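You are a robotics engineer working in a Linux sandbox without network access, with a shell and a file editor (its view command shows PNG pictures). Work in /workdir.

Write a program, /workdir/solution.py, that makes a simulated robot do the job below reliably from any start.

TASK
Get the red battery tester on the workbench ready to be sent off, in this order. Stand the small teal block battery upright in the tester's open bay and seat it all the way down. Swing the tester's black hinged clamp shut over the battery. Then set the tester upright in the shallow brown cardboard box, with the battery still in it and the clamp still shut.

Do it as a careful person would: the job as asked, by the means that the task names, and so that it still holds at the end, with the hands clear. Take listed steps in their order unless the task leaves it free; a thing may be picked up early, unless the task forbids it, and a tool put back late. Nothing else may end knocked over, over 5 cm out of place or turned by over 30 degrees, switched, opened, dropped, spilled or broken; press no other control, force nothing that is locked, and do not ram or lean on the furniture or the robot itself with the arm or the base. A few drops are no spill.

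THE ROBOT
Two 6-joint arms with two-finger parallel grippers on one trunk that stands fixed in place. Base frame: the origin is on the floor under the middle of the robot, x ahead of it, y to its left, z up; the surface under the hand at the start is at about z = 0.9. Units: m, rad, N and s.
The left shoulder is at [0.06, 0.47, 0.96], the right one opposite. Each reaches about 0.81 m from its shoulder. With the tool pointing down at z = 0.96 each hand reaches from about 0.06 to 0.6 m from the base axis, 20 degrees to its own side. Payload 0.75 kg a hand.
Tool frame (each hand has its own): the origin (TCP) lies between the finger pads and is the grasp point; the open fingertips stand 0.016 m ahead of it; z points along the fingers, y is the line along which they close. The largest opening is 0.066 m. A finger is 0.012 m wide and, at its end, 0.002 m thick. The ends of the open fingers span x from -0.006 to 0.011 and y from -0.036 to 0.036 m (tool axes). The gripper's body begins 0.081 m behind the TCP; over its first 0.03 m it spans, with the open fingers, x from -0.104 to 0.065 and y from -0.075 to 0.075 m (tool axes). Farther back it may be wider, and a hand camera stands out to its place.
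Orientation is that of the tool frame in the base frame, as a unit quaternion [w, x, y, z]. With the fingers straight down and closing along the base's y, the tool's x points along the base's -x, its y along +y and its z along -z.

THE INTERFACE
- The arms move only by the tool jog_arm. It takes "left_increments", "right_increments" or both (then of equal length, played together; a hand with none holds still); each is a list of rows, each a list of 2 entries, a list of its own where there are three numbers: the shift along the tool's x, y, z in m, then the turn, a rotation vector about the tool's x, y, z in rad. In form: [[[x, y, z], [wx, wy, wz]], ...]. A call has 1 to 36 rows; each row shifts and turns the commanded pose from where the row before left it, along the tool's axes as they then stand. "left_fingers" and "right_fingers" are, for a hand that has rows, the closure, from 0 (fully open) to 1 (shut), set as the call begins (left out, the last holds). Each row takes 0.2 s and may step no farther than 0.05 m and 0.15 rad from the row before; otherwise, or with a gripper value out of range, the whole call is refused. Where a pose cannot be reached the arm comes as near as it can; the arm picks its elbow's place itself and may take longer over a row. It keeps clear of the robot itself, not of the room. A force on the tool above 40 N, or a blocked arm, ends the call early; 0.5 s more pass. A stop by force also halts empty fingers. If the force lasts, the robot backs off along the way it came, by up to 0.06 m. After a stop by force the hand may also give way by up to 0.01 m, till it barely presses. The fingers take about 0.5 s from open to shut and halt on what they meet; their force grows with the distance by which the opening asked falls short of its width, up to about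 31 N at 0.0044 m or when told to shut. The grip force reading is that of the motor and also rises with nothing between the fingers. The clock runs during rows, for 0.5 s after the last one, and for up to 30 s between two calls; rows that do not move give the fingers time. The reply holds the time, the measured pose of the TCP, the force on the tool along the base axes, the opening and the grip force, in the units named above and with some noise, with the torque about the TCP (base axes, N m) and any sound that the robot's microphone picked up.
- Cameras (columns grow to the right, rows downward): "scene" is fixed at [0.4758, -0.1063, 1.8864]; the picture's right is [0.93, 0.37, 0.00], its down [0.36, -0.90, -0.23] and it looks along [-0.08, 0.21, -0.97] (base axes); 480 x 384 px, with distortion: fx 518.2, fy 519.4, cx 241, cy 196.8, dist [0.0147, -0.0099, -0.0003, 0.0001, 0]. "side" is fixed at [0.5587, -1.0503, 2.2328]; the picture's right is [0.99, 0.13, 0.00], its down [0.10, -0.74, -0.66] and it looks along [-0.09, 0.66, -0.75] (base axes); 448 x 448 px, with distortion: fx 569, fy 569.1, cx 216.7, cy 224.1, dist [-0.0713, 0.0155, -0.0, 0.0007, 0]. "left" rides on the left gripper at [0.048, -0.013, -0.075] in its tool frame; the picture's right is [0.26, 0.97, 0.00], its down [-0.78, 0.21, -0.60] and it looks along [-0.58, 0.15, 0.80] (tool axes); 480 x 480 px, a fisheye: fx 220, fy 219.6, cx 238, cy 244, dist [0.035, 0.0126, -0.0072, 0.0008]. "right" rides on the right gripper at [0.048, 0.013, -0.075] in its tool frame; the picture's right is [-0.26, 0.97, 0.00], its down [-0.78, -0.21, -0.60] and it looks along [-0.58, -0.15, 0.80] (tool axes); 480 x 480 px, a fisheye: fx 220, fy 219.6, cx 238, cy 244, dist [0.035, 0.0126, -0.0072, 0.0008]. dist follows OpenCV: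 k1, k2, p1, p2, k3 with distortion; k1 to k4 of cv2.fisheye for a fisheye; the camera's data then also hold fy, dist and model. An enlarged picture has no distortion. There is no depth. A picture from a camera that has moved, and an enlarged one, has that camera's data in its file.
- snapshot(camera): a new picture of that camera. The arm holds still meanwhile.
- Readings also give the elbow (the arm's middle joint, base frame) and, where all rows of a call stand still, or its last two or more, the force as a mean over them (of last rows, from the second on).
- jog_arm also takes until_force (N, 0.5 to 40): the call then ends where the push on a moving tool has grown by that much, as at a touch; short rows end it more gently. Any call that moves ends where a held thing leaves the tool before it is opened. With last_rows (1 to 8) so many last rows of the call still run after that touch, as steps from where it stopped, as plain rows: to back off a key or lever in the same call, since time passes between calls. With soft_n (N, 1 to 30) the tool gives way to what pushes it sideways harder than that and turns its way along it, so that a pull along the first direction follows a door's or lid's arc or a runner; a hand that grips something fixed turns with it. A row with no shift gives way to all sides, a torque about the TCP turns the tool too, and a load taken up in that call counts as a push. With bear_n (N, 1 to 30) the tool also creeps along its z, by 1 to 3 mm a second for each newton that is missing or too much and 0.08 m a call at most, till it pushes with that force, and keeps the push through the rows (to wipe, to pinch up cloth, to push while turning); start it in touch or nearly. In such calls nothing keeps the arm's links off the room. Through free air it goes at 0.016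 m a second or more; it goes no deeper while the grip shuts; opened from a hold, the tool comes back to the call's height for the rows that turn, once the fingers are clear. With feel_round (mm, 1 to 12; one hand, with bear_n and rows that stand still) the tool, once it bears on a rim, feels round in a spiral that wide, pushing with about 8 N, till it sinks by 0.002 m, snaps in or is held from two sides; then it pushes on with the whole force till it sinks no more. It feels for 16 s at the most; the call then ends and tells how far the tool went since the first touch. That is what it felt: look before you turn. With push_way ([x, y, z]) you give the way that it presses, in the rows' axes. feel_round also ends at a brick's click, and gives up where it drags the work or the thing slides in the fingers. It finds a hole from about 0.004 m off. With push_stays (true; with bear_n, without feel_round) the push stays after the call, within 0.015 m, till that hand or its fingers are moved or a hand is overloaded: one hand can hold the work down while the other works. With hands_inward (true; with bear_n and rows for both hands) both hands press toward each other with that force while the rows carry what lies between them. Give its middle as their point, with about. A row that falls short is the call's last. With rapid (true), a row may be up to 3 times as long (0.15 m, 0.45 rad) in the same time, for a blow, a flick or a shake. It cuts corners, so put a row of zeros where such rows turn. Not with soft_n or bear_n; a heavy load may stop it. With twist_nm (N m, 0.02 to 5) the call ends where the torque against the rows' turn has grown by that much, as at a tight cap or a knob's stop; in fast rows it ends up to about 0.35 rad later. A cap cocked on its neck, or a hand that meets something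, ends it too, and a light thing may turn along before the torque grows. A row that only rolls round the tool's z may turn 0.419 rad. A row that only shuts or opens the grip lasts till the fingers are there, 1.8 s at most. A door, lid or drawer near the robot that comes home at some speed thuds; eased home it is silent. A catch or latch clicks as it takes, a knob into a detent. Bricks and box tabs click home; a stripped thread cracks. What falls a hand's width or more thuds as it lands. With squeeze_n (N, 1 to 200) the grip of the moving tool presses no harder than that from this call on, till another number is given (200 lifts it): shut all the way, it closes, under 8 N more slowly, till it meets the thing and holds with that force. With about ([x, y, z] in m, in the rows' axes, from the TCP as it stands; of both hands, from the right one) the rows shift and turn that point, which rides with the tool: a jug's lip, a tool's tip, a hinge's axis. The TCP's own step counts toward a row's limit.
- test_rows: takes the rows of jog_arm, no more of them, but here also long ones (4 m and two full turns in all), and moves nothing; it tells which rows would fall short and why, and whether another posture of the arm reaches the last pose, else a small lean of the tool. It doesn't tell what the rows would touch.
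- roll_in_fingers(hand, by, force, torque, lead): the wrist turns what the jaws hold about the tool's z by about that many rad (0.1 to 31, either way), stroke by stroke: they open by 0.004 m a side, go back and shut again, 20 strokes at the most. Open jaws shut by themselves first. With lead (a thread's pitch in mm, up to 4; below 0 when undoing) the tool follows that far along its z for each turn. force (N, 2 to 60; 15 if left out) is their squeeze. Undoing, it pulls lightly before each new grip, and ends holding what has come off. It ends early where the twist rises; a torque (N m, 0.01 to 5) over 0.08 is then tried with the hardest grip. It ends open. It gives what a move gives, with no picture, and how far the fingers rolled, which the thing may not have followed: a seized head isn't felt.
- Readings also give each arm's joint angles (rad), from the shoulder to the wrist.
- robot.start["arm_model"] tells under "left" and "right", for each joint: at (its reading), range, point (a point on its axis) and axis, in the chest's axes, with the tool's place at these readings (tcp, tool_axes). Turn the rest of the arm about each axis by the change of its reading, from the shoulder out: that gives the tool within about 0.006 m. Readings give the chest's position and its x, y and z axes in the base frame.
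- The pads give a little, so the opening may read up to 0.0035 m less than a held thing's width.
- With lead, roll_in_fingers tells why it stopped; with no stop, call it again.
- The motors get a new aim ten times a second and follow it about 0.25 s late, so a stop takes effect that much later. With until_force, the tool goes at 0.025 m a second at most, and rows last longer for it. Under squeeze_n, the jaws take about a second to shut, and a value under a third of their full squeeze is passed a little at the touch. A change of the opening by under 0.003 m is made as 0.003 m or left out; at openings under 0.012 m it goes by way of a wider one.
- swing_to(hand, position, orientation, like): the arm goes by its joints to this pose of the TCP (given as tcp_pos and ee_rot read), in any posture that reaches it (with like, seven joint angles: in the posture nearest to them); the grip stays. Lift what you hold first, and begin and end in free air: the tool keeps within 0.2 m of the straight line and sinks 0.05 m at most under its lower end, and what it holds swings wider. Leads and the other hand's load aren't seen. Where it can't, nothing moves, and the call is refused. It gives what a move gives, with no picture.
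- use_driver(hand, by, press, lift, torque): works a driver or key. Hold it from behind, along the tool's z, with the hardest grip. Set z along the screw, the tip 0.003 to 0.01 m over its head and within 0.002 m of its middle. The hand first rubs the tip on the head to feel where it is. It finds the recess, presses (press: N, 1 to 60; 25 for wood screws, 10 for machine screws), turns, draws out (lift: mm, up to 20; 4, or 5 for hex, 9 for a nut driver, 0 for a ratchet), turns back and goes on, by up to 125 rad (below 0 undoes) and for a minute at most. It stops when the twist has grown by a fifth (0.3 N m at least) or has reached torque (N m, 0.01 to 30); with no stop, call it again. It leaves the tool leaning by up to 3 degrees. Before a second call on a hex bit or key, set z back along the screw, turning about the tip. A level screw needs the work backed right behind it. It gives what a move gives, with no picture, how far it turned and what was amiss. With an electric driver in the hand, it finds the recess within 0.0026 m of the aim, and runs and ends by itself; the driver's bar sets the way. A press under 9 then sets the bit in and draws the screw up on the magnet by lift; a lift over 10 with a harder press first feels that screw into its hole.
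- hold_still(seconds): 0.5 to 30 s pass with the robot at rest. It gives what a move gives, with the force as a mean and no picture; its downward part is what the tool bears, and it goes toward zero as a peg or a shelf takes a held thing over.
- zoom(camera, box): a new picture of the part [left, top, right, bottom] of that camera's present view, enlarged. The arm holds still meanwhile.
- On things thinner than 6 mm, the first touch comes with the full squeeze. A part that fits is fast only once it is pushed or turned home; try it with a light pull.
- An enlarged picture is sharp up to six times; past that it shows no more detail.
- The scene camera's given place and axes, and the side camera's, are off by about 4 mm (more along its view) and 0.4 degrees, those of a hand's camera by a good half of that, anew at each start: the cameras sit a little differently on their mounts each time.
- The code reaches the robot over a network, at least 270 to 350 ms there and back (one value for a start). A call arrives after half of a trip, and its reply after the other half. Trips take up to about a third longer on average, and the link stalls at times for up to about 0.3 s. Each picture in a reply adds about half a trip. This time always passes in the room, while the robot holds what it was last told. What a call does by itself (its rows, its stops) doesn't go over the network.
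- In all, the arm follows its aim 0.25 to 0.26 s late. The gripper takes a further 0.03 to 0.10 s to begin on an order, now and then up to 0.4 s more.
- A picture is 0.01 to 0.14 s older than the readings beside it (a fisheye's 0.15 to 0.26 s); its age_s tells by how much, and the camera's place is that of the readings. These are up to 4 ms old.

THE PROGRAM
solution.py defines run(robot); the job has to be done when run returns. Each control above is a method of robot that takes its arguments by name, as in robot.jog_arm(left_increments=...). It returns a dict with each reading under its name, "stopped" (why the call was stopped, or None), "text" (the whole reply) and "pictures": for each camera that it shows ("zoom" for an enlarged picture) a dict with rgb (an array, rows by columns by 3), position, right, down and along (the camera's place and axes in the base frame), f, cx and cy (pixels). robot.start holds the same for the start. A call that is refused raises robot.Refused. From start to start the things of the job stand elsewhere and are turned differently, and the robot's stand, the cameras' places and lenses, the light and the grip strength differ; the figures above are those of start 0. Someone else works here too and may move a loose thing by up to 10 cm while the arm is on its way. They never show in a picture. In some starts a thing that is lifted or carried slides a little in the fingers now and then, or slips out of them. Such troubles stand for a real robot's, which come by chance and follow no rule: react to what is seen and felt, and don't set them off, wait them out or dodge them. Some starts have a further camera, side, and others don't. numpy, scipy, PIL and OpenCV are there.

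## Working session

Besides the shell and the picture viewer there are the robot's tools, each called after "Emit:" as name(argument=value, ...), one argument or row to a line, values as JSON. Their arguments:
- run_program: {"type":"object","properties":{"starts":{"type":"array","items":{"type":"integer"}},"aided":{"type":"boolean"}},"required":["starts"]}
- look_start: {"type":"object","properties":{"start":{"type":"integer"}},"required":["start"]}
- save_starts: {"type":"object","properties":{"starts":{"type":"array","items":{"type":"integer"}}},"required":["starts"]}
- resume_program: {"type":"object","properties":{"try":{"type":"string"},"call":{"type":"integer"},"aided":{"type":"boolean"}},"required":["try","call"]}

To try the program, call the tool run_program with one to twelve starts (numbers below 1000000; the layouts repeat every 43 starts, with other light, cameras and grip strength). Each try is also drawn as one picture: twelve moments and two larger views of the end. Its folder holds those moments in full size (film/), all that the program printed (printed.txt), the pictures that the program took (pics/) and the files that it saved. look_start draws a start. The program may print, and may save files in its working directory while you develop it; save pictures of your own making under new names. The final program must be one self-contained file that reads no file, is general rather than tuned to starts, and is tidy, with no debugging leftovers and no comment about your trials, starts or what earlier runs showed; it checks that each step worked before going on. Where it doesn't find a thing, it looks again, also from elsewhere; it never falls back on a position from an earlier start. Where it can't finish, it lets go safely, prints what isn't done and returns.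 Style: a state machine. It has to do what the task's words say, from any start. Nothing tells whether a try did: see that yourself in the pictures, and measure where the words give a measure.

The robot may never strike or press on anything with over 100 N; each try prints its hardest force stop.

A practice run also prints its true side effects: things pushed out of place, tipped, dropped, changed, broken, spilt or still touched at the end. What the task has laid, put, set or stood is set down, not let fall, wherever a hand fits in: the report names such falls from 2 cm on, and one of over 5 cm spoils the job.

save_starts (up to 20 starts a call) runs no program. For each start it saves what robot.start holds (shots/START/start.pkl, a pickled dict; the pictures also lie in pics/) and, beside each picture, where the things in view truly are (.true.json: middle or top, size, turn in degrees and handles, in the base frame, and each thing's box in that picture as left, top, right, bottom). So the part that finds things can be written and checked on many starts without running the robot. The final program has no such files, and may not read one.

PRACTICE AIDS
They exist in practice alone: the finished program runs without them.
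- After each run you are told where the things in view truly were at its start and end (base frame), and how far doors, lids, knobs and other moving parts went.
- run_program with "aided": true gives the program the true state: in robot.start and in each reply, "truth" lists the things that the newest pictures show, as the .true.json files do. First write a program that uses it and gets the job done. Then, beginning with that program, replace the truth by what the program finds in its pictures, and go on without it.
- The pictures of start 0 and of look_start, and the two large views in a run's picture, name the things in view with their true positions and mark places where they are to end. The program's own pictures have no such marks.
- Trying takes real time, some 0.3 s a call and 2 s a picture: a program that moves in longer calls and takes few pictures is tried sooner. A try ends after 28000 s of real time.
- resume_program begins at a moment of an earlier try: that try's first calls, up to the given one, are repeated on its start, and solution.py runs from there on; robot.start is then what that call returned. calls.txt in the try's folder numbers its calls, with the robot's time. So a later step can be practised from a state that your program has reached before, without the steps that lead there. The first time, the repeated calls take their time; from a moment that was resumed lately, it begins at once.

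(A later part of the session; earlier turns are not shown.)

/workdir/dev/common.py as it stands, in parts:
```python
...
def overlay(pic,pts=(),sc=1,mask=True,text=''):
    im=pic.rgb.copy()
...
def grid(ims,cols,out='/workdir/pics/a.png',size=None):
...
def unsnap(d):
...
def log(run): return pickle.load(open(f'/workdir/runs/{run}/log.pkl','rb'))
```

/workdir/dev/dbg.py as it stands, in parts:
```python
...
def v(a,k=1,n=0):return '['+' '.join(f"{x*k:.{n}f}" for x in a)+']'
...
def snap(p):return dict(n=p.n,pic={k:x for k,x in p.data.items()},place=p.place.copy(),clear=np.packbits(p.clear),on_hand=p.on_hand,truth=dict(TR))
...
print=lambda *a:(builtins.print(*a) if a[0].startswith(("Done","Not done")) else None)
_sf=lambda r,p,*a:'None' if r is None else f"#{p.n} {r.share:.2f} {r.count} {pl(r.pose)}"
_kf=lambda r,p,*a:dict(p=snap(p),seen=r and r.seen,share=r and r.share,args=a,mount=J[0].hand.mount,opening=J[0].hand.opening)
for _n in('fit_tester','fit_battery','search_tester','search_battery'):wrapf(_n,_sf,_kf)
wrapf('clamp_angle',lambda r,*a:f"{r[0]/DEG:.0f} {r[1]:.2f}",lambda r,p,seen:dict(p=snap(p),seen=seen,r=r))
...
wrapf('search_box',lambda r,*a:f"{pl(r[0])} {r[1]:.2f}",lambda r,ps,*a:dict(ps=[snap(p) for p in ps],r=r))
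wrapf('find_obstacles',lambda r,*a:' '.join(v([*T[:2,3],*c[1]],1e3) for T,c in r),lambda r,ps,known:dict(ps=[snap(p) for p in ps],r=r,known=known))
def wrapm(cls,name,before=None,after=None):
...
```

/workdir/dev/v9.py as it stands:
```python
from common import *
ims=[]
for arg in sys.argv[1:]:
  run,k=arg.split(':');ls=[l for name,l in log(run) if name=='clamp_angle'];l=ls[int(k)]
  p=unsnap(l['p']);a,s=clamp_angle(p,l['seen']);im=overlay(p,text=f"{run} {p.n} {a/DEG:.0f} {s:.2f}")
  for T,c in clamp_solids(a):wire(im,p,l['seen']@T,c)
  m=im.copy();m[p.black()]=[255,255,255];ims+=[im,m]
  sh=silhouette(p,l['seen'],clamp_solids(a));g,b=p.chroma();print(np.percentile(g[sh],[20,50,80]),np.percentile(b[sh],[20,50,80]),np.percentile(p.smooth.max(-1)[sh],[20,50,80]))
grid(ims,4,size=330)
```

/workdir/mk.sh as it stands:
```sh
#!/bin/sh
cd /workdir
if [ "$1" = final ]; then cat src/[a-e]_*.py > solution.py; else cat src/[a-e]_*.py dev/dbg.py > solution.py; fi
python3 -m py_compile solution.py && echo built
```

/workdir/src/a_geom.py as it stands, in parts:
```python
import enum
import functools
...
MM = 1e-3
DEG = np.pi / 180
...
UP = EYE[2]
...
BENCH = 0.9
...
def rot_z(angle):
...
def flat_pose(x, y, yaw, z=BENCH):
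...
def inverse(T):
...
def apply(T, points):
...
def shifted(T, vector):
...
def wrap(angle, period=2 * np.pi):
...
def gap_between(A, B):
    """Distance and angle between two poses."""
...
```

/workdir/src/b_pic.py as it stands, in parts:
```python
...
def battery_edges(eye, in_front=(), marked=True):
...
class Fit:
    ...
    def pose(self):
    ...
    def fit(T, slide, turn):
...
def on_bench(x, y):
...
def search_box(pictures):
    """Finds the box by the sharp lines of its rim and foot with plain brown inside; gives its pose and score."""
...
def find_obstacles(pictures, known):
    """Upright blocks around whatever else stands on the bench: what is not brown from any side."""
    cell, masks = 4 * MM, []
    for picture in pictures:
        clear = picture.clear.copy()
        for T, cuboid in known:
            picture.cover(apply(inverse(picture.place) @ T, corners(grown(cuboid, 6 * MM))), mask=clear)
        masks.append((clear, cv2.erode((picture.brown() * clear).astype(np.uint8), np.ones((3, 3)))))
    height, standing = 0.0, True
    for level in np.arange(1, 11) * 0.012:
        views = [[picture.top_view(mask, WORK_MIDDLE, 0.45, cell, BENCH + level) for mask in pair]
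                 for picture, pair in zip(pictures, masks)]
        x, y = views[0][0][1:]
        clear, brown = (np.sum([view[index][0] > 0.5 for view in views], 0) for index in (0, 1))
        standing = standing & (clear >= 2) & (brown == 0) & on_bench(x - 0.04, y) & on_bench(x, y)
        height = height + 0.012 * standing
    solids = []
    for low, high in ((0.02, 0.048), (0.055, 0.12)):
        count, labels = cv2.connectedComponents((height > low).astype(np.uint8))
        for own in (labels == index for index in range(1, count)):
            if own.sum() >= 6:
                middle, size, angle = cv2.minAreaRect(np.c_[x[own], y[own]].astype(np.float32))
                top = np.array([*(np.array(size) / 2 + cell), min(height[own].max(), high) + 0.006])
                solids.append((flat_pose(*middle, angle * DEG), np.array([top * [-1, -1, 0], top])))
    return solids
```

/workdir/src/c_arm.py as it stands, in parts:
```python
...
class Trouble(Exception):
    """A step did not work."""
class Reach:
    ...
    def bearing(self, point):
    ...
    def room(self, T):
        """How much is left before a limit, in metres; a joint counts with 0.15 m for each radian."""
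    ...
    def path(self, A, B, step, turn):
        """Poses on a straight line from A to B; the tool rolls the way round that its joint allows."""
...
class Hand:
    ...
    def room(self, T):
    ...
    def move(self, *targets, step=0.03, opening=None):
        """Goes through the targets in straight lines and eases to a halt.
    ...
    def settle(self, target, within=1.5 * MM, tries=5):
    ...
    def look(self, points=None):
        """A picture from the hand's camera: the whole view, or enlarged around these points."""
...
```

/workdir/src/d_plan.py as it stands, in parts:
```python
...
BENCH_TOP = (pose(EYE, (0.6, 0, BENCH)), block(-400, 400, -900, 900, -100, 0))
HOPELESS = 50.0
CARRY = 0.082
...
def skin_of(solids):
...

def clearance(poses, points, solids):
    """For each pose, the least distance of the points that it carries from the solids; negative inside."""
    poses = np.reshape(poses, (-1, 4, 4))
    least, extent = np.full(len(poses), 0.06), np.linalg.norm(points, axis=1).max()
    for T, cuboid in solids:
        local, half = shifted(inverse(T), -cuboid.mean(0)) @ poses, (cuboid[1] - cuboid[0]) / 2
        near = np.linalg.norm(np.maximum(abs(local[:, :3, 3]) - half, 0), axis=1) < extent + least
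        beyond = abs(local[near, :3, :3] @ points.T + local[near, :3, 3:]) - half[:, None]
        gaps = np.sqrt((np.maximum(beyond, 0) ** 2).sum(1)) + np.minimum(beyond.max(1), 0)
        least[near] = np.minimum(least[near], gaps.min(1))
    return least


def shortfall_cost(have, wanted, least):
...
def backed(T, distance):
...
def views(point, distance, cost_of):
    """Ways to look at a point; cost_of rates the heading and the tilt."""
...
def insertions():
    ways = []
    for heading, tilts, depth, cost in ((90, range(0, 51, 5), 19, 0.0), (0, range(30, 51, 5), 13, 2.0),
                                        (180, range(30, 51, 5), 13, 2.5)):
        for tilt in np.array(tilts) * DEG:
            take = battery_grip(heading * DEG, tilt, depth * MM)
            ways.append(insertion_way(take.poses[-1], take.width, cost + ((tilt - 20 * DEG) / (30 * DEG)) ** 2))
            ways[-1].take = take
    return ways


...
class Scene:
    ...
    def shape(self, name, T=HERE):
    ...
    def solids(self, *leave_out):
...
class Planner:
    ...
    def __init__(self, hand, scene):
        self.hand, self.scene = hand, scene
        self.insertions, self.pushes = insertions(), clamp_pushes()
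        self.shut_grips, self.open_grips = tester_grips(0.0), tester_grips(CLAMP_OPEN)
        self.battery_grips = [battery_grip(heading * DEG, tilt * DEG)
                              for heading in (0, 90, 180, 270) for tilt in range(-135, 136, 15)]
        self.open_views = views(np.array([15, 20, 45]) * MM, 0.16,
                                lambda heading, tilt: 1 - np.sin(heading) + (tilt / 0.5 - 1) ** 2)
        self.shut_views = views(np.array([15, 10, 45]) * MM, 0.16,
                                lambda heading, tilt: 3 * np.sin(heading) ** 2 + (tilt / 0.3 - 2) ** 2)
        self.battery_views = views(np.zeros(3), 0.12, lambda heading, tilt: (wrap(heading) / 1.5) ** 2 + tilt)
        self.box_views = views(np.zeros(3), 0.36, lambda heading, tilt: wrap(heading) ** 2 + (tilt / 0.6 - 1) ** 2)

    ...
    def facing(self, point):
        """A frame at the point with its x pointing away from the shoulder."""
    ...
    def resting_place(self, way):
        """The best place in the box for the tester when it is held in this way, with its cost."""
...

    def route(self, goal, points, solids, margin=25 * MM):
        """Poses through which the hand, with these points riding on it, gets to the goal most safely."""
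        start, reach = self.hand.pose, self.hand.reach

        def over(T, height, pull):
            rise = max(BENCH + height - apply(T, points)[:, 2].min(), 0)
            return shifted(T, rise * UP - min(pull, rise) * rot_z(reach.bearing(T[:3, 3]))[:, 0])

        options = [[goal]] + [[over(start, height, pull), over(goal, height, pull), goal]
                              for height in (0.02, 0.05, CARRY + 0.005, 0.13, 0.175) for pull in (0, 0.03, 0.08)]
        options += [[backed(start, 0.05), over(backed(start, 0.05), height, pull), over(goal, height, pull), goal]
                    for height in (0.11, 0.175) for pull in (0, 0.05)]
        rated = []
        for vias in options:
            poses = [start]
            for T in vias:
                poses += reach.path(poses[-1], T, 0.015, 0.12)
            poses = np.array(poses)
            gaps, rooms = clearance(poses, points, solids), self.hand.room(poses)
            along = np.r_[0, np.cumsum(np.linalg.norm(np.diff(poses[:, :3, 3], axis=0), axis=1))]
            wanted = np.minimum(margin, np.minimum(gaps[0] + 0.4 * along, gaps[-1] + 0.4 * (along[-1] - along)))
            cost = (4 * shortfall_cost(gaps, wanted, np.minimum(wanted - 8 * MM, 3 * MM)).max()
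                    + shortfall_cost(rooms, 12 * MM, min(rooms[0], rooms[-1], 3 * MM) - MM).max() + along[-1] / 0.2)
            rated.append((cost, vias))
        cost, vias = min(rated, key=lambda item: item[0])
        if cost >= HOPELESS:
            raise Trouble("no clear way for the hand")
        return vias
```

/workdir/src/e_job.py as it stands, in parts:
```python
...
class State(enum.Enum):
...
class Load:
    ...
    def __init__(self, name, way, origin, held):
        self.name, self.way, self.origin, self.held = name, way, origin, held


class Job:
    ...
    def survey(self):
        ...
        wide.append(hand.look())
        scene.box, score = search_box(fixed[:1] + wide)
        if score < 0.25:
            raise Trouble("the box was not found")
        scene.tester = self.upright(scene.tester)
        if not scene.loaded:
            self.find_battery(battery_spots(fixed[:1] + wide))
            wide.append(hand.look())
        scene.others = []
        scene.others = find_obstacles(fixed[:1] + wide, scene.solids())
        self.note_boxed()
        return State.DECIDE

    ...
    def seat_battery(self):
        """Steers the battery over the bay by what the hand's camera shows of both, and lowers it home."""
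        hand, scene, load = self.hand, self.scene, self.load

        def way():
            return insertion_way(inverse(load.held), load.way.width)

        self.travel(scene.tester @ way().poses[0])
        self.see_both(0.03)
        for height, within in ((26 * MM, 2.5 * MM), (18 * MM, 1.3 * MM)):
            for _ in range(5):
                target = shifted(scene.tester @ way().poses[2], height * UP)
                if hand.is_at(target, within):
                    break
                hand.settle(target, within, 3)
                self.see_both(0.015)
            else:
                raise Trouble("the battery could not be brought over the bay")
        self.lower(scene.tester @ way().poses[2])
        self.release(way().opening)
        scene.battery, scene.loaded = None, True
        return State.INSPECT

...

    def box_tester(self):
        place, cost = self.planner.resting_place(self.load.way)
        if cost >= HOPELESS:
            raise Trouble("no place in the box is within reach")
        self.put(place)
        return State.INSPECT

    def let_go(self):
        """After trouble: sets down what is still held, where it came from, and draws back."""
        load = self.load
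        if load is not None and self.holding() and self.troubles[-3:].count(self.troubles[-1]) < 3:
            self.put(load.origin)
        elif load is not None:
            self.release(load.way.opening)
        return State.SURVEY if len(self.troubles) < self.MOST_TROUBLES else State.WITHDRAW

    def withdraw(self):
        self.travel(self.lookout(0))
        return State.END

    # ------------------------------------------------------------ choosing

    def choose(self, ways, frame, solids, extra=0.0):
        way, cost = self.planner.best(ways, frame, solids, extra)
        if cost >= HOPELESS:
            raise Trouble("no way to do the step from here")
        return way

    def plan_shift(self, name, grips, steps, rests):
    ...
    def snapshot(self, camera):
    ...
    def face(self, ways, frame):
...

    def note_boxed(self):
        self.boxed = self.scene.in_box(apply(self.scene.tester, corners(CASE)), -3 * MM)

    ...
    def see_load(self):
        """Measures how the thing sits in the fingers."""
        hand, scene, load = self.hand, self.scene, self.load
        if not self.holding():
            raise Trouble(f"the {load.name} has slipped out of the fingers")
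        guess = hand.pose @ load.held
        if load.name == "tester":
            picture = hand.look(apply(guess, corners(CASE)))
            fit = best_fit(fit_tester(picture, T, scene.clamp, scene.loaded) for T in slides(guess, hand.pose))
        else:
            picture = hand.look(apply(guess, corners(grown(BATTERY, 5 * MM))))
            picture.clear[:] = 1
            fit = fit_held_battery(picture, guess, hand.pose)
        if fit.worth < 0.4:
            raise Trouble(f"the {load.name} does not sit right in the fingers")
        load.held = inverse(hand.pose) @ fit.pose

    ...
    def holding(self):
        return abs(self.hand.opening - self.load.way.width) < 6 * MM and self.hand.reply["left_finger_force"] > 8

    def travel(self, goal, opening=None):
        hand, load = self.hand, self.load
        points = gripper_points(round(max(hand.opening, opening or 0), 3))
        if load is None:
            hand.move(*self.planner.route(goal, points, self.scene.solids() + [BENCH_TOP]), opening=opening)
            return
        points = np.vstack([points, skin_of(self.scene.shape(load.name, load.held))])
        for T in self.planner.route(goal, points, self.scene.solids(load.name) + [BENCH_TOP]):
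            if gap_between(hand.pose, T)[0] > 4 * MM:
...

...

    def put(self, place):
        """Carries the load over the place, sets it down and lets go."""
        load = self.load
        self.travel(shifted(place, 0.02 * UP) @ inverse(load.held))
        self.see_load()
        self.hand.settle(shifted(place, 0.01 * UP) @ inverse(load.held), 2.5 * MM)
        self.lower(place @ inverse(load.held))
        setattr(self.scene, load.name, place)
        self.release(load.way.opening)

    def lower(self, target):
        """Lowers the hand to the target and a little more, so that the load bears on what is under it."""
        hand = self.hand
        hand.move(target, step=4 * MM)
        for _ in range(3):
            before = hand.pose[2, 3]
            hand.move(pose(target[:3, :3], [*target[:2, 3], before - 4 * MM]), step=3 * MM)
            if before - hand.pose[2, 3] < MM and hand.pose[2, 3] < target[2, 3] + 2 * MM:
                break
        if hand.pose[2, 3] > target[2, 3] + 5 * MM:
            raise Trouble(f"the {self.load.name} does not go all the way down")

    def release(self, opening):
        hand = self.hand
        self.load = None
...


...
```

```bash
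cd /workdir && python3 - <<'E'
b=open('src/b_pic.py').read()
old=b[b.index("    solids = []\n    for low, high in ((0.02"):]
b=b.replace(old,'''    solids = []
    for low, high in ((0.02, 0.036), (0.04, 0.06), (0.065, 0.084), (0.09, 0.12)):
        count, labels = cv2.connectedComponents((height > low).astype(np.uint8))
        for own in (labels == index for index in range(1, count)):
            if own.sum() >= 6:
                middle, size, angle = cv2.minAreaRect(np.c_[x[own], y[own]].astype(np.float32))
                top = np.array([*(np.array(size) / 2 + cell), min(height[own].max(), high) + 0.006])
                solids.append((flat_pose(*middle, angle * DEG), np.array([top * [-1, -1, 0], top])))
    return solids
''')
b=b.replace("on_bench(x - 0.04, y) & on_bench(x, y)","on_bench(x - 0.04, y + 0.06) & on_bench(x, y)")
open('src/b_pic.py','w').write(b)

d=open('src/d_plan.py').read()
d=d.replace("((90, range(0, 51, 5), 19, 0.0)","((90, range(10, 51, 5), 19, 0.0)")
d=d.replace("cost + ((tilt - 20 * DEG) / (30 * DEG)) ** 2))","cost + ((tilt - 25 * DEG) / (20 * DEG)) ** 2))")
d=d.replace("((90, range(10, 51, 5), 19, 0.0), (0, range(30, 51, 5), 13, 2.0),\n                                        (180, range(30, 51, 5), 13, 2.5))","((90, range(10, 51, 5), 19, 0.0), (0, range(30, 51, 5), 13, 1.5),\n                                        (180, range(30, 51, 5), 13, 2.0))")
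old=d[d.index("    def route(self"):]
d=d.replace(old,'''    def route_options(self, start, goal, points):
        """Straight on, up and over, and round the side."""
        reach = self.hand.reach

        def over(T, height, pull=0.0):
            rise = max(BENCH + height - apply(T, points)[:, 2].min(), 0)
            return shifted(T, rise * UP - min(pull, rise) * rot_z(reach.bearing(T[:3, 3]))[:, 0])

        yield [goal]
        for height, pull in itertools.product((0.02, 0.05, CARRY + 0.005, 0.13, 0.175), (0, 0.03, 0.08)):
            yield [over(start, height, pull), over(goal, height, pull), goal]
        for height, pull in itertools.product((0.11, 0.175), (0, 0.05)):
            yield [backed(start, 0.05), over(backed(start, 0.05), height, pull), over(goal, height, pull), goal]
        for height in (0.025, 0.06, CARRY + 0.005):
            between = reach.path(over(start, height), over(goal, height), 0.01, 0.05)
            for way, distance in itertools.product(np.arange(8) * np.pi / 4, (0.06, 0.13)):
                aside = over(shifted(between[len(between) // 2], distance * rot_z(way)[:, 0]), height)
                yield [over(start, height), aside, over(goal, height), goal]

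    def route(self, goal, points, solids, loaded=False):
        """Poses through which the hand, with these points riding on it, gets to the goal most safely."""
        start, choice, least = self.hand.pose, None, HOPELESS
        for vias in self.route_options(start, goal, points):
            poses = [start]
            for T in vias:
                poses += self.hand.reach.path(poses[-1], T, 0.015, 0.12)
            poses = np.array(poses)
            along = np.r_[0, np.cumsum(np.linalg.norm(np.diff(poses[:, :3, 3], axis=0), axis=1))]
            rooms = self.hand.room(poses)
            cost = (shortfall_cost(rooms, 12 * MM, min(rooms[0], rooms[-1], 3 * MM) - MM).max() + along[-1] / 0.2
                    + loaded * (poses[:, 2, 3].max() - BENCH) / 0.04)
            if cost < least:
                gaps = clearance(poses, points, solids)
                wanted = np.minimum(25 * MM, np.minimum(gaps[0] + 0.4 * along, gaps[-1] + 0.4 * (along[-1] - along)))
                cost += 4 * shortfall_cost(gaps, wanted, np.minimum(wanted - 8 * MM, 3 * MM)).max()
            if cost < least:
                choice, least = vias, cost
        if choice is None:
            raise Trouble("no clear way for the hand")
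        return choice
''')
open('src/d_plan.py','w').write(d)

e=open('src/e_job.py').read()
e=e.replace("            picture.clear[:] = 1\n","").replace("if fit.worth < 0.4:\n            raise Trouble(f\"the {load.name} does not sit","if fit.worth < 0.3:\n            raise Trouble(f\"the {load.name} does not sit")
e=e.replace("self.scene.solids(load.name) + [BENCH_TOP]):","self.scene.solids(load.name) + [BENCH_TOP], True):")
e=e.replace('''        scene.others = []
        scene.others = find_obstacles(fixed[:1] + wide, scene.solids())
''','''        self.find_others(fixed[:1] + wide)
''')
e=e.replace('''    def note_boxed(self):''','''    def find_others(self, pictures):
        """Finds what else stands about; what crowds the work is also looked at from above."""
        scene = self.scene
        scene.others = []
        known = scene.solids()
        scene.others = find_obstacles(pictures, known)
        work = [T for T in (scene.tester, scene.battery) if T is not None]
        near = [solid for solid in scene.others if clearance(work, np.zeros((1, 3)), [solid], 0.2).min() < 0.13]
        if near:
            T, cuboid = max(near, key=lambda solid: np.prod(solid[1][1]))
            self.face(self.planner.top_views, self.planner.facing(T[:3, 3] + cuboid[1] * UP))
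            scene.others = find_obstacles(pictures + [self.hand.look()], known)

    def box_has_moved(self):
        """Looks at the box again, and notes where it is if that is elsewhere."""
        box, score = search_box([self.snapshot("scene"), self.hand.look()])
        distance, angle = gap_between(box, self.scene.box)
        moved = score > 0.2 and (distance > 12 * MM or abs(wrap(angle, np.pi)) > 4 * DEG)
        if moved:
            self.scene.box = box
        return moved

    def note_boxed(self):''')
old=e[e.index("    def box_tester(self):"):e.index("    def withdraw(self):")]
e=e.replace(old,'''    def box_tester(self):
        """Carries the tester over the box, makes sure that the box is still there and sets it down."""
        for _ in range(4):
            place, cost = self.planner.resting_place(self.load.way)
            if cost >= HOPELESS:
                raise Trouble("no place in the box is within reach")
            self.travel(shifted(place, CARRY * UP) @ inverse(self.load.held))
            if not self.box_has_moved():
                self.see_load()
                self.put(place)
                return State.INSPECT
        raise Trouble("the box is not seen at rest")

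    def let_go(self):
        """After trouble: sets down what is still held, where it came from, and draws back."""
        hand, load = self.hand, self.load
        if load is None or not self.holding():
            self.release(max(hand.opening, 0.03))
        elif load.tries < 3:
            load.tries += 1
            hand.move(shifted(hand.pose, 0.02 * UP), step=0.01)
            self.put(load.origin)
        else:
            self.lower(shifted(hand.pose, (BENCH - skin_of(self.scene.shape(load.name, hand.pose @ load.held))[:, 2].min()) * UP))
            self.release(load.way.opening)
        return State.SURVEY if len(self.troubles) < self.MOST_TROUBLES else State.WITHDRAW

''')
e=e.replace("self.name, self.way, self.origin, self.held = name, way, origin, held\n","self.name, self.way, self.origin, self.held = name, way, origin, held\n        self.tries = 0\n")
e=e.replace('''        return abs(self.hand.opening - self.load.way.width) < 6 * MM and self.hand.reply["left_finger_force"] > 8''','''        return self.hand.opening > 8 * MM and self.hand.reply["left_finger_force"] > 8''')
e=e.replace('''        if not self.holding():
            raise Trouble(f"the {load.name} has slipped''','''        if not self.holding() or abs(hand.opening - load.way.width) > 5 * MM:
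            raise Trouble(f"the {load.name} has slipped''')
old=e[e.index("    def put(self, place):"):e.index("    def release(self")]
e=e.replace(old,'''    def put(self, place):
        """Carries the load over the place, sets it down and lets go."""
        load = self.load
        self.travel(shifted(place, 0.025 * UP) @ inverse(load.held))
        with contextlib.suppress(Trouble):
            self.see_load()
        self.hand.settle(shifted(place, 0.012 * UP) @ inverse(load.held), 2.5 * MM)
        if self.lower(place @ inverse(load.held)) > 0.02:
            raise Trouble(f"something is under the {load.name}")
        setattr(self.scene, load.name, place)
        self.release(load.way.opening)

    def lower(self, target):
        """Lowers the hand to the target and on until the load bears; gives how far above it that was."""
        hand = self.hand
        hand.move(target, step=4 * MM)
        for count in range(5):
            before = hand.pose[2, 3]
            hand.move(pose(target[:3, :3], [*target[:2, 3], before - 4 * MM]), step=3 * MM)
            if before - hand.pose[2, 3] < MM and (count or hand.pose[2, 3] < target[2, 3] + MM):
                break
        return hand.pose[2, 3] - target[2, 3]

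''')
e=e.replace("        self.lower(scene.tester @ way().poses[2])\n",'''        if self.lower(scene.tester @ way().poses[2]) > 7 * MM:
            raise Trouble("the battery does not go down into the bay")
''')
open('src/e_job.py','w').write(e)
d=open('src/d_plan.py').read()
d=d.replace("def clearance(poses, points, solids):","def clearance(poses, points, solids, most=0.06):").replace("np.full(len(poses), 0.06)","np.full(len(poses), most)")
d=d.replace("        self.box_views =","        self.top_views = views(np.zeros(3), 0.06, lambda heading, tilt: wrap(heading) ** 2 + tilt)\n        self.box_views =")
open('src/d_plan.py','w').write(d)
a=open('src/a_geom.py').read().replace("import enum","import contextlib\nimport enum");open('src/a_geom.py','w').write(a)
g=open('dev/dbg.py').read()
g=g.replace("for _n in('fit_tester','fit_battery',","for _n in('fit_held_battery','best_fit','fit_tester','fit_battery',")
g=g.replace("_sf=lambda r,p,*a:'None' if r is None else f\"#{p.n} {r.share:.2f}","_sf=lambda r,p,*a:'None' if r is None else f\"#{r.picture.n} {r.share:.2f}")
g=g.replace("_kf=lambda r,p,*a:dict(p=snap(p),","_kf=lambda r,p,*a:dict(p=snap(r.picture if r else p),")
g=g.replace("' '.join(v([*T[:2,3],*c[1]],1e3) for T,c in r)","' '.join(v([*T[:2,3],*c[1]],1e3) for T,c in r if T[1,3]>-.1)")
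open('dev/dbg.py','w').write(g)
E
./mk.sh
```

```text
built
```

Emit:
run_program(
  starts=[0,1,2,4],
  aided=true,
)

```text
start 0: the program ran to its end; ended at 172 s after 98 calls; force stops 0; side effects: none; picture: runs/014_start0/film.png
truly, at the start (base frame, m): block battery middle [0.361, 0.215, 0.924], turned -178.0 degrees; battery tester bay top [0.589, 0.142, 0.93], turned -117.0 degrees; battery tester contact clamp middle [0.607, 0.177, 1.016], turned to 115.0 degrees (shut 0.0, open 115.0); battery tester middle [0.547, 0.135, 0.939], turned -27.0 degrees; ornament box top [0.5, -0.1, 0.904], turned -180.0 degrees; ornament box middle [0.5, -0.1, 0.93], turned -180.0 degrees; battery tester test button middle [0.567, 0.1, 0.938], slid to -0.0 (shut 0.0, open 0.004); pool water tester read button middle [0.537, 0.4, 0.943], slid to -0.0 (shut 0.0, open 0.004); pool water tester light cap middle [0.637, 0.4, 0.973], turned to -0.0 degrees (shut 0.0, open 110.0)
truly, at the end (base frame, m): block battery middle [0.361, 0.215, 0.924], turned -178.0 degrees; battery tester bay top [0.589, 0.142, 0.93], turned -117.0 degrees; battery tester contact clamp middle [0.607, 0.177, 1.016], turned to 115.0 degrees (shut 0.0, open 115.0); battery tester middle [0.547, 0.135, 0.939], turned -27.0 degrees; ornament box top [0.5, -0.1, 0.904], turned -180.0 degrees; empty can middle [0.4, -0.5, 0.961], turned -90.0 degrees; battery tester test button middle [0.567, 0.1, 0.938], slid to -0.0 (shut 0.0, open 0.004); pool water tester read button middle [0.537, 0.4, 0.943], slid to -0.0 (shut 0.0, open 0.004); ornament box middle [0.5, -0.1, 0.93], turned -180.0 degrees; pool water tester light cap middle [0.637, 0.4, 0.973], turned to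 -0.0 degrees (shut 0.0, open 110.0)
truly, parts that move: battery tester contact clamp turns from 0 (shut) to 115 (open) degrees: 115 at the start, 115 to 115 on the way, 115 at the end; battery tester test button slides from 0 (shut) to 4 (open) mm: -0 at the start, -0 to -0 on the way, -0 at the end; pool water tester read button slides from 0 (shut) to 4 (open) mm: -0 at the start, -0 to -0 on the way, -0 at the end; pool water tester light cap turns from 0 (shut) to 110 (open) degrees: -0 at the start, -0 to -0 on the way, -0 at the end; battery drawer slides from 0 (shut) to 400 (open) mm: 0 at the start, 0 to 0 on the way, 0 at the end
Not done: seating the battery in the bay; shutting the clamp; setting the tester in the box

start 1: the program ran to its end; ended at 431 s after 238 calls; force stops 0; side effects: none; picture: runs/014_start1/film.png
truly, at the start (base frame, m): block battery middle [0.455, 0.323, 0.924], turned -139.0 degrees; battery tester bay top [0.61, 0.199, 0.93], turned -54.0 degrees; battery tester contact clamp middle [0.586, 0.232, 1.016], turned to 115.0 degrees (shut 0.0, open 115.0); battery tester middle [0.597, 0.159, 0.939], turned 36.0 degrees; ornament box top [0.58, -0.096, 0.904], turned -177.0 degrees; empty can middle [0.4, -0.5, 0.961], turned -90.0 degrees; pool water tester read button middle [0.537, 0.4, 0.943], slid to -0.0 (shut 0.0, open 0.004); battery tester test button middle [0.637, 0.161, 0.938], slid to -0.0 (shut 0.0, open 0.004); pool water tester light cap middle [0.637, 0.4, 0.973], turned to -0.0 degrees (shut 0.0, open 110.0); pool water tester middle [0.6, 0.4, 0.922], turned -90.0 degrees
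truly, at the end (base frame, m): block battery middle [0.687, 0.257, 0.913], turned 31.0 degrees; battery tester bay top [0.609, 0.2, 0.93], turned -53.0 degrees; battery tester contact clamp middle [0.585, 0.232, 1.016], turned to 115.0 degrees (shut 0.0, open 115.0); battery tester middle [0.597, 0.16, 0.939], turned 37.0 degrees; ornament box top [0.58, -0.096, 0.904], turned -177.0 degrees; empty can middle [0.4, -0.5, 0.961], turned -90.0 degrees; pool water tester read button middle [0.537, 0.4, 0.943], slid to -0.0 (shut 0.0, open 0.004); battery tester test button middle [0.637, 0.162, 0.938], slid to -0.0 (shut 0.0, open 0.004); pool water tester light cap middle [0.637, 0.4, 0.973], turned to -0.0 degrees (shut 0.0, open 110.0); pool water tester middle [0.6, 0.4, 0.922], turned -90.0 degrees
truly, parts that move: battery tester contact clamp turns from 0 (shut) to 115 (open) degrees: 115 at the start, 115 to 115 on the way, 115 at the end; pool water tester read button slides from 0 (shut) to 4 (open) mm: -0 at the start, -0 to -0 on the way, -0 at the end; battery tester test button slides from 0 (shut) to 4 (open) mm: -0 at the start, -0 to -0 on the way, -0 at the end; pool water tester light cap turns from 0 (shut) to 110 (open) degrees: -0 at the start, -0 to -0 on the way, -0 at the end; battery drawer slides from 0 (shut) to 400 (open) mm: 0 at the start, 0 to 0 on the way, 0 at the end; bulb drawer slides from 0 (shut) to 400 (open) mm: 0 at the start, 0 to 0 on the way, 0 at the end; pool test drawer slides from 0 (shut) to 400 (open) mm: 0 at the start, 0 to 0 on the way, 0 at the end
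Not done: seating the battery in the bay; shutting the clamp; setting the tester in the box

start 2: the program ran to its end; ended at 299 s after 180 calls; force stops 0; side effects: none; picture: runs/014_start2/film.png
truly, at the start (base frame, m): block battery middle [0.536, 0.21, 0.924], turned -145.0 degrees; battery tester bay top [0.572, 0.148, 0.93], turned -80.0 degrees; battery tester contact clamp middle [0.565, 0.188, 1.016], turned to 115.0 degrees (shut 0.0, open 115.0); battery tester middle [0.543, 0.118, 0.939], turned 10.0 degrees; ornament box top [0.5, -0.1, 0.904], turned -180.0 degrees; ornament box middle [0.5, -0.1, 0.93], turned -180.0 degrees; pool water tester read button middle [0.537, 0.4, 0.943], slid to -0.0 (shut 0.0, open 0.004); battery tester test button middle [0.58, 0.102, 0.938], slid to -0.0 (shut 0.0, open 0.004); pool water tester middle [0.6, 0.4, 0.922], turned -90.0 degrees; pool water tester light cap middle [0.637, 0.4, 0.973], turned to -0.0 degrees (shut 0.0, open 110.0)
truly, at the end (base frame, m): block battery middle [0.426, -0.036, 0.958], turned 20.0 degrees; battery tester bay top [0.426, -0.032, 0.934], turned -70.0 degrees; battery tester contact clamp middle [0.428, -0.036, 0.988], turned to 1.0 degrees (shut 0.0, open 115.0); battery tester middle [0.403, -0.067, 0.943], turned 20.0 degrees; ornament box top [0.5, -0.1, 0.904], turned -180.0 degrees; empty can middle [0.4, -0.5, 0.961], turned -90.0 degrees; pool water tester read button middle [0.537, 0.4, 0.943], slid to -0.0 (shut 0.0, open 0.004); battery tester test button middle [0.442, -0.076, 0.942], slid to -0.0 (shut 0.0, open 0.004); pool water tester light cap middle [0.637, 0.4, 0.973], turned to -0.0 degrees (shut 0.0, open 110.0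); pool water tester middle [0.6, 0.4, 0.922], turned -90.0 degrees; ornament box middle [0.5, -0.1, 0.93], turned -180.0 degrees; test vial middle [0.68, 0.28, 0.931], turned -180.0 degrees
truly, parts that move: battery tester contact clamp turns from 0 (shut) to 115 (open) degrees: 115 at the start, 1 to 115 on the way, 1 at the end; pool water tester read button slides from 0 (shut) to 4 (open) mm: -0 at the start, -0 to -0 on the way, -0 at the end; battery tester test button slides from 0 (shut) to 4 (open) mm: -0 at the start, -0 to -0 on the way, -0 at the end; pool water tester light cap turns from 0 (shut) to 110 (open) degrees: -0 at the start, -0 to -0 on the way, -0 at the end; battery drawer slides from 0 (shut) to 400 (open) mm: 0 at the start, 0 to 0 on the way, 0 at the end; pool test drawer slides from 0 (shut) to 400 (open) mm: 0 at the start, 0 to 0 on the way, 0 at the end; date label printer power switch turns from 0 (shut) to 36 (open) degrees: -0 at the start, -0 to -0 on the way, -0 at the end; date label printer print button slides from 0 (shut) to 4 (open) mm: -0 at the start, -0 to -0 on the way, -0 at the end
Done.

start 4: the program ran to its end; ended at 392 s after 204 calls; force stops 0; side effects: none; picture: runs/014_start4/film.png
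truly, at the start (base frame, m): block battery middle [0.476, 0.356, 0.924], turned -122.0 degrees; battery tester bay top [0.415, 0.126, 0.93], turned 94.0 degrees; battery tester contact clamp middle [0.418, 0.086, 1.016], turned to 115.0 degrees (shut 0.0, open 115.0); battery tester middle [0.447, 0.154, 0.939], turned -176.0 degrees; ornament box top [0.5, -0.1, 0.904], turned -180.0 degrees; empty can middle [0.4, -0.5, 0.961], turned -90.0 degrees; battery tester test button middle [0.411, 0.173, 0.938], slid to -0.0 (shut 0.0, open 0.004); pool water tester read button middle [0.537, 0.4, 0.943], slid to -0.0 (shut 0.0, open 0.004); pool water tester light cap middle [0.637, 0.4, 0.973], turned to -0.0 degrees (shut 0.0, open 110.0); pool water tester middle [0.6, 0.4, 0.922], turned -90.0 degrees
truly, at the end (base frame, m): block battery middle [0.453, 0.276, 0.908], turned -109.0 degrees; battery tester bay top [0.415, 0.126, 0.93], turned 94.0 degrees; battery tester contact clamp middle [0.418, 0.086, 1.016], turned to 115.0 degrees (shut 0.0, open 115.0); battery tester middle [0.447, 0.154, 0.939], turned -176.0 degrees; ornament box top [0.5, -0.1, 0.904], turned -180.0 degrees; empty can middle [0.4, -0.5, 0.961], turned -90.0 degrees; battery tester test button middle [0.411, 0.173, 0.938], slid to -0.0 (shut 0.0, open 0.004); pool water tester read button middle [0.537, 0.4, 0.943], slid to -0.0 (shut 0.0, open 0.004); pool water tester light cap middle [0.637, 0.4, 0.973], turned to -0.0 degrees (shut 0.0, open 110.0); ornament box middle [0.5, -0.1, 0.93], turned -180.0 degrees; pool water tester middle [0.6, 0.4, 0.922], turned -90.0 degrees
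truly, parts that move: battery tester contact clamp turns from 0 (shut) to 115 (open) degrees: 115 at the start, 115 to 115 on the way, 115 at the end; battery tester test button slides from 0 (shut) to 4 (open) mm: -0 at the start, -0 to -0 on the way, -0 at the end; pool water tester read button slides from 0 (shut) to 4 (open) mm: -0 at the start, -0 to -0 on the way, -0 at the end; pool water tester light cap turns from 0 (shut) to 110 (open) degrees: -0 at the start, -0 to -0 on the way, -0 at the end; battery drawer slides from 0 (shut) to 400 (open) mm: 0 at the start, 0 to 0 on the way, 0 at the end
Not done: seating the battery in the bay; shutting the clamp; setting the tester in the box
```

```bash
cd /workdir && python3 dev/sum.py 014
```

```text
014_start0 survey <<the clamp is not seen well>> survey <<the clamp is not seen well>> survey <<the clamp is not seen well>> survey <<the clamp is not seen well>> survey <<the clamp is not seen well>> survey <<the clamp is not seen well>> survey <<the clamp is not seen well>> survey <<the clamp is not seen well>> survey <<the clamp is not seen well>> survey <<the clamp is not seen well>> survey <<the clamp is not seen well>> survey <<the clamp is not seen well>> withdraw
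014_start1 survey shift h-0t-30 takeB h-0t45 seatB inspect <<the battery is not seated in the bay>> survey <<the battery was not found>> survey <<the battery was not found>> survey <<the battery was not found>> survey <<the battery was not found>> survey <<the battery was not found>> survey <<the battery was not found>> survey <<the battery was not found>> survey <<the battery was not found>> survey <<the battery was not found>> survey <<the battery was not found>> survey <<the battery was not found>> with
014_start2 survey shift h90t30 takeB h-0t30 seatB <<the battery could not be brought over the bay>> survey takeB h-0t30 seatB inspect shut_clamp h-0t45 inspect takeT h-90t30 boxT inspect withdraw
014_start4 survey takeB h180t45 seatB <<the arm stopped short (stopped in row 6 (left hand): the held thing left the tool; the commanded pose is now the measured one)>> survey takeB <<no way to do the step from here>> survey takeB <<no way to do the step from here>> survey takeB <<no way to do the step from here>> survey takeB <<no way to do the step from here>> survey takeB <<no way to do the step from here>> survey takeB <<no way to do the step from here>> survey takeB <<no way to do the step from here>>
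```

```bash
cd /workdir && sed -n '/== SEAT/,/== INSP/p' runs/014_start1/dbg.txt | grep -v 'best_fit\|fit_held' | cut -c1-135 | tail -22; sed -n '/take battery/,/!!!/p' runs/014_start4/dbg.txt | grep -v 'best_fit\|fit_held'| cut -c1-135 | head -12; cd dev; python3 v9.py 014_start0:0 014_start0:3
```

```text
   foot in bay (-31,2,31.5 y2 l0.3)
   .49 t90 n6 p[587 176 112] e[0 0 -3] q[0 -8] op16/23 t[597 159 39]36/0 a[608 196 87]36/6 cl115  
   tip in load [-5.0 -1.6 47.3] turn [0 5 1]
   fit_tester #51 0.80 225 (586,146,0.5 y35 l0.7)
   foot in bay (-0,1,22.3 y-0 l1.6)
   .52 t92 n1 p[587 176 103] e[0 -1 -5] q[42 -6] op16/23 t[597 159 39]36/0 a[608 196 77]35/8 cl115  
   .53 t93 n1 p[586 178 110] e[-0 1 2] q[38 5] op16/23 t[597 159 39]36/0 a[608 198 83]36/7 cl115  
   .54 t94 n1 p[587 178 111] e[0 1 3] q[-2 16] op16/23 t[597 159 39]36/0 a[608 198 85]36/7 cl115  
   tip in load [-4.6 -1.5 47.5] turn [0 5 0]
   fit_tester #56 0.81 231 (583,148,-0.5 y35 l0.5)
   foot in bay (1,0,21.4 y0 l0.5)
   .57 t97 n1 p[586 177 109] e[0 -1 1] q[-5 1] op16/22 t[597 159 39]36/0 a[607 196 83]36/8 cl115  
   tip in load [-4.6 -1.4 47.6] turn [1 5 0]
   fit_tester #59 0.81 229 (585,146,0.3 y35 l0.4)
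   foot in bay (-1,-0,18.8 y0 l0.4)
 lower (587,177,90.2 y-145 l130.2)
   .60 t100 n5 p[588 177 92] e[1 -1 2] q[1 -12] op16/23 t[597 159 39]36/0 a[609 197 66]35/7 cl115  
   .61 t101 n2 p[588 178 93] e[1 0 5] q[29 -11] op16/23 t[597 159 39]36/0 a[609 197 66]36/7 cl115  
   .62 t102 n2 p[587 178 92] e[0 1 3] q[-15 8] op16/23 t[597 159 39]36/0 a[609 198 66]36/7 cl115  
   .63 t104 n4 p[585 177 84] e[-2 -1 -4] q[-5 3] op24/0 t[597 160 39]36/0 a[687 257 13]31/90 cl115  
   .64 t106 n8 p[554 155 123] e[0 -1 -5] q[42 4] op24/0 t[597 160 39]37/0 a[687 257 13]31/90 cl115  
== INSPECT T(585,147,0.0 y35 l0.0) BNone cl115 loadedTrue skew[2.1 5.8 -1.3] off[-7 -1 2]
 take battery h180t45
   .15 t34 n32 p[459 321 85] e[0 -2 5] q[-5 -11] op40/0 t[447 154 39]-176/0 a[476 356 24]-122/0 cl115  
   .17 t37 n5 p[469 330 61] e[-0 0 0] q[-8 -7] op40/0 t[447 154 39]-176/0 a[476 356 24]-122/0 cl115  
   .19 t40 n5 p[477 343 46] e[1 -0 1] q[-9 8] op40/0 t[447 154 39]-176/0 a[476 356 24]-122/0 cl115  
   .20 t42 n4 p[477 343 46] e[2 -0 1] q[-2 -1] op16/30 t[447 154 39]-176/0 a[479 354 24]-112/2 cl115  
   tip in load [-0.4 -1.0 31.0] turn [1 -0 0]
   .22 t44 n5 p[476 344 63] e[-1 1 -2] q[32 8] op16/30 t[447 154 39]-176/0 a[477 355 41]-112/3 cl115  
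   tip in load [-1.0 -1.2 30.6] turn [1 -0 -1]
== SEAT_BATTERY T(442,159,0.0 y-176 l0.0) B(479,351,0.0 y-118 l0.0) cl115 loadedFalse skew[-2.7 1.5 -3.4] off[-1 10 -4]
   .24 t47 n5 p[446 353 95] e[-1 -0 1] q[27 -3] op16/30 t[447 154 39]-176/0 a[448 363 73]-112/3 cl115  
   .25 t50 n14 p[412 250 104] e[40 121 -8] q[-24 63] op0/24 t[447 154 39]-176/0 a[453 276 8]-109/90 cl115 stopped in row 6 (left hand):
!!! the arm stopped short (stopped in row 6 (left hand): the held thing left the tool; the commanded pose is now the measured one)Traceback (most recent call last):
  File "/workdir/dev/v9.py", line 7, in <module>
    m=im.copy();m[p.black()]=[255,255,255];ims+=[im,m]
                  ^^^^^^^
AttributeError: 'Picture' object has no attribute 'black'. Did you mean: 'place'?
```

View /workdir/pics/a.png

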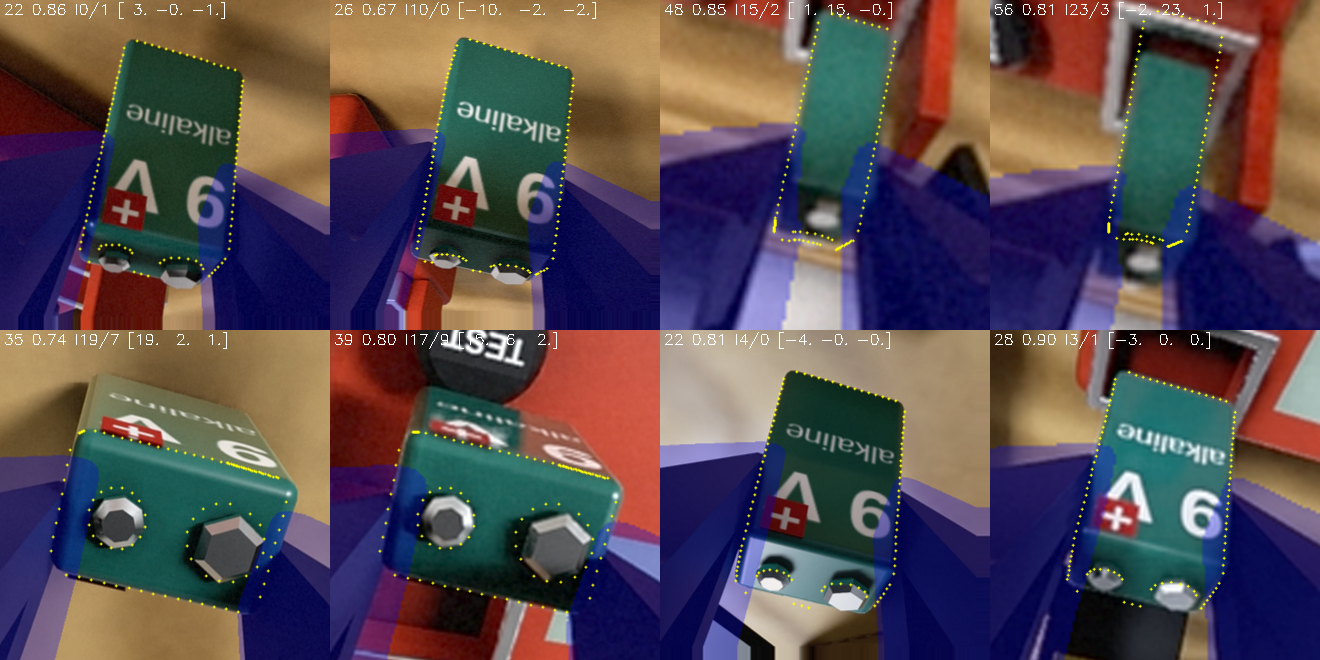

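```bash
cd /workdir/dev && sed -i 's/p.black()\]/p.blackness()>.5]/' v9.py && python3 v9.py 014_start0:0 014_start0:1 && cp ../pics/a.png ../pics/b.png; sed -n '/== TAKE_B/,/== INSP/p' ../runs/014_start1/dbg.txt | grep -v 'best_fit\|fit_held' | cut -c1-120 | sed -n '6,17p'; python3 - <<'E'
from common import *
ims=[]
for name,l in log('014_start1'):
    if name=='fit_held_battery' and l['p']['n'] in(40,42,47,58):
        p=unsnap(l['p']);p.rgb=255*(p.rgb/255)**.7;ims.append(overlay(p,[apply(l['seen'],battery_edges(inverse(l['seen'])[:3,3])[:,:3])],text=f"{p.n} {l['share']:.2f}"))
b=np.array(Image.open('../pics/b.png'));grid([b[:,330*i:330*i+330] for i in range(4)]+ims,4,size=330)
E
```

```text
[-0.3223 -0.2681 -0.184 ] [-0.8275 -0.5389 -0.1777] [ 25.7359  61.2949 103.9152]
[-0.3179 -0.264  -0.1521] [-0.8272 -0.5491 -0.1294] [ 25.9295  71.8054 112.7362]
   .38 t71 n5 p[412 332 45] e[-0 -1 -0] q[-11 -6] op40/0 t[597 159 39]36/0 a[428 313 24]-78/0 cl115  
   .39 t73 n4 p[412 332 44] e[-0 -1 -1] q[-11 -2] op16/23 t[597 159 39]36/0 a[429 314 24]-67/2 cl115  
   tip in load [-5.3 -1.1 47.0] turn [-0 4 0]
   .41 t76 n5 p[412 332 64] e[-0 0 -0] q[23 14] op16/22 t[597 159 39]36/0 a[428 314 43]-68/2 cl115  
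   tip in load [-5.5 -1.3 47.1] turn [-1 4 1]
== SEAT_BATTERY T(585,149,0.0 y37 l0.0) B(416,325,0.0 y-64 l0.0) cl115 loadedFalse skew[1.3 5.2 -1.3] off[-7 -1 6]
   .43 t79 n5 p[412 332 121] e[-0 0 -1] q[23 20] op16/23 t[597 159 39]36/0 a[426 316 97]-68/2 cl115  
   .44 t82 n14 p[491 115 129] e[2 0 4] q[-14 18] op16/23 t[597 159 39]36/0 a[522 128 101]-11/1 cl115  
   .45 t83 n1 p[489 114 125] e[0 -1 -0] q[-12 7] op16/23 t[597 159 39]36/0 a[520 127 97]-11/2 cl115  
   .46 t86 n10 p[561 160 125] e[-1 -2 -3] q[-7 11] op16/23 t[597 159 39]36/0 a[581 180 99]38/3 cl115  
   tip in load [-5.4 -1.5 47.1] turn [-1 4 1]
   fit_tester #48 0.88 249 (585,145,3.8 y35 l0.5)
```

View /workdir/pics/a.png

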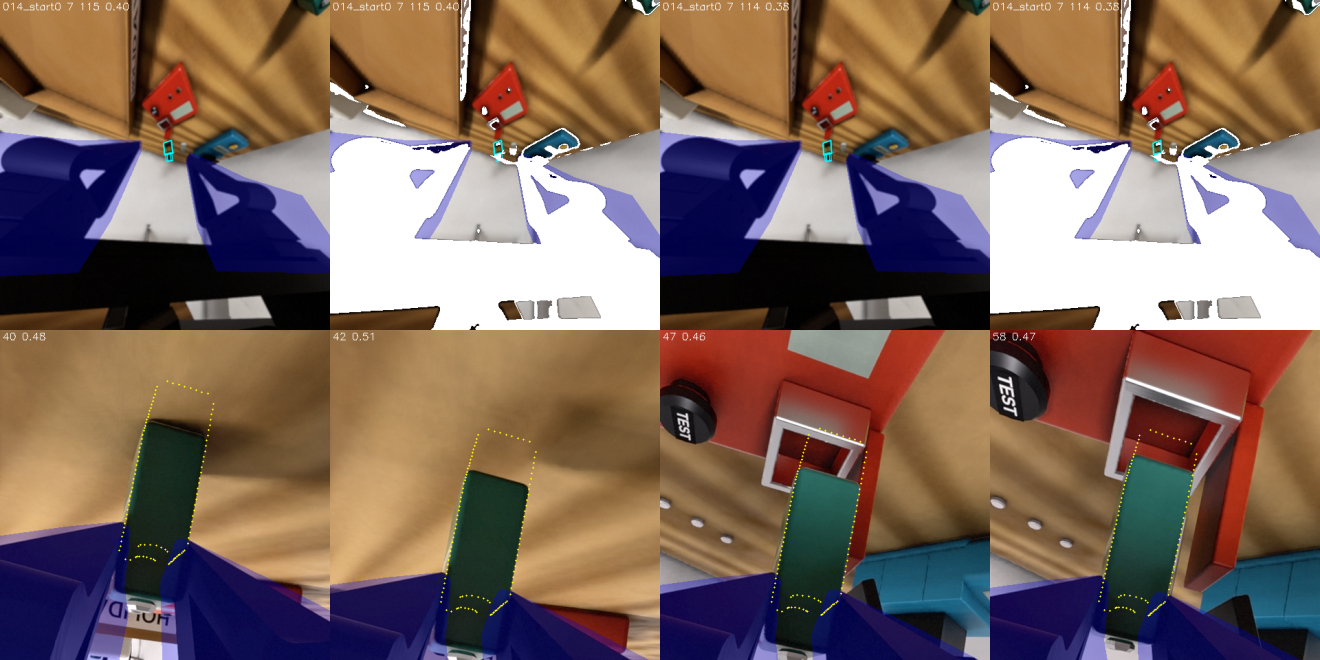

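```bash
cd /workdir/dev && sed -n '3,11p' ../runs/014_start0/dbg.txt | cut -c1-120; python3 - <<'E'
from common import *
for run in('014_start0','014_start2'):
  l=next(l for n,l in log(run) if n=='clamp_angle');d=l['p']['pic'];print({k:(np.round(x,2).tolist() if not isinstance(x,str) else x) for k,x in d.items() if k!='rgb'},np.round(l['seen'][:3,3],3))
E
grep -m3 zoom ../runs/014_start0/calls.txt | cut -c1-200;  grep -m2 zoom ../runs/014_start2/calls.txt | cut -c1-200
```

```text
== SURVEY TNone BNone cl115 loadedFalse skew[0.0 0.0 0.0] off[0 0 0]
   .2 t4 n4 p[304 191 279] e[-0 -1 -1] q[24 -13] op66/0 t[547 135 39]-27/0 a[361 215 24]-178/0 cl115  
   search_tester #3 0.89 426 (538,133,0.1 y-28 l0.1)
   search_tester #4 0.85 407 (547,141,0.1 y-28 l0.1)
   search_tester #5 0.71 337 (537,143,-0.1 y-28 l3.0)
   .6 t10 n9 p[488 128 204] e[-1 -1 -4] q[-9 12] op66/0 t[547 135 39]-27/0 a[361 215 24]-178/0 cl115  
   fit_tester #7 0.83 350 (548,142,-2.2 y-27 l3.0)
   clamp_angle 115 0.40
   fit_tester #7 0.73 351 (548,142,-1.9 y-27 l4.7)
{'position': [0.41, 0.1, 1.14], 'right': [-0.41, 0.9, -0.13], 'down': [0.26, 0.25, 0.93], 'along': [0.88, 0.34, -0.33], 'f': 111.9, 'cx': 239.8, 'cy': 239.8, 'age_s': 0.18} [ 0.016 -0.177  0.217]
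{'position': [0.4, 0.1, 1.14], 'right': [-0.36, 0.92, -0.14], 'down': [0.27, 0.25, 0.93], 'along': [0.89, 0.3, -0.33], 'f': 267.2, 'cx': 229.0, 'cy': 494.5, 'age_s': 0.21} [-0.011 -0.193  0.208]
7 10.4 s zoom
15 23.8 s zoom
23 37.8 s zoom
7 10.6 s zoom
12 21.0 s zoom
```

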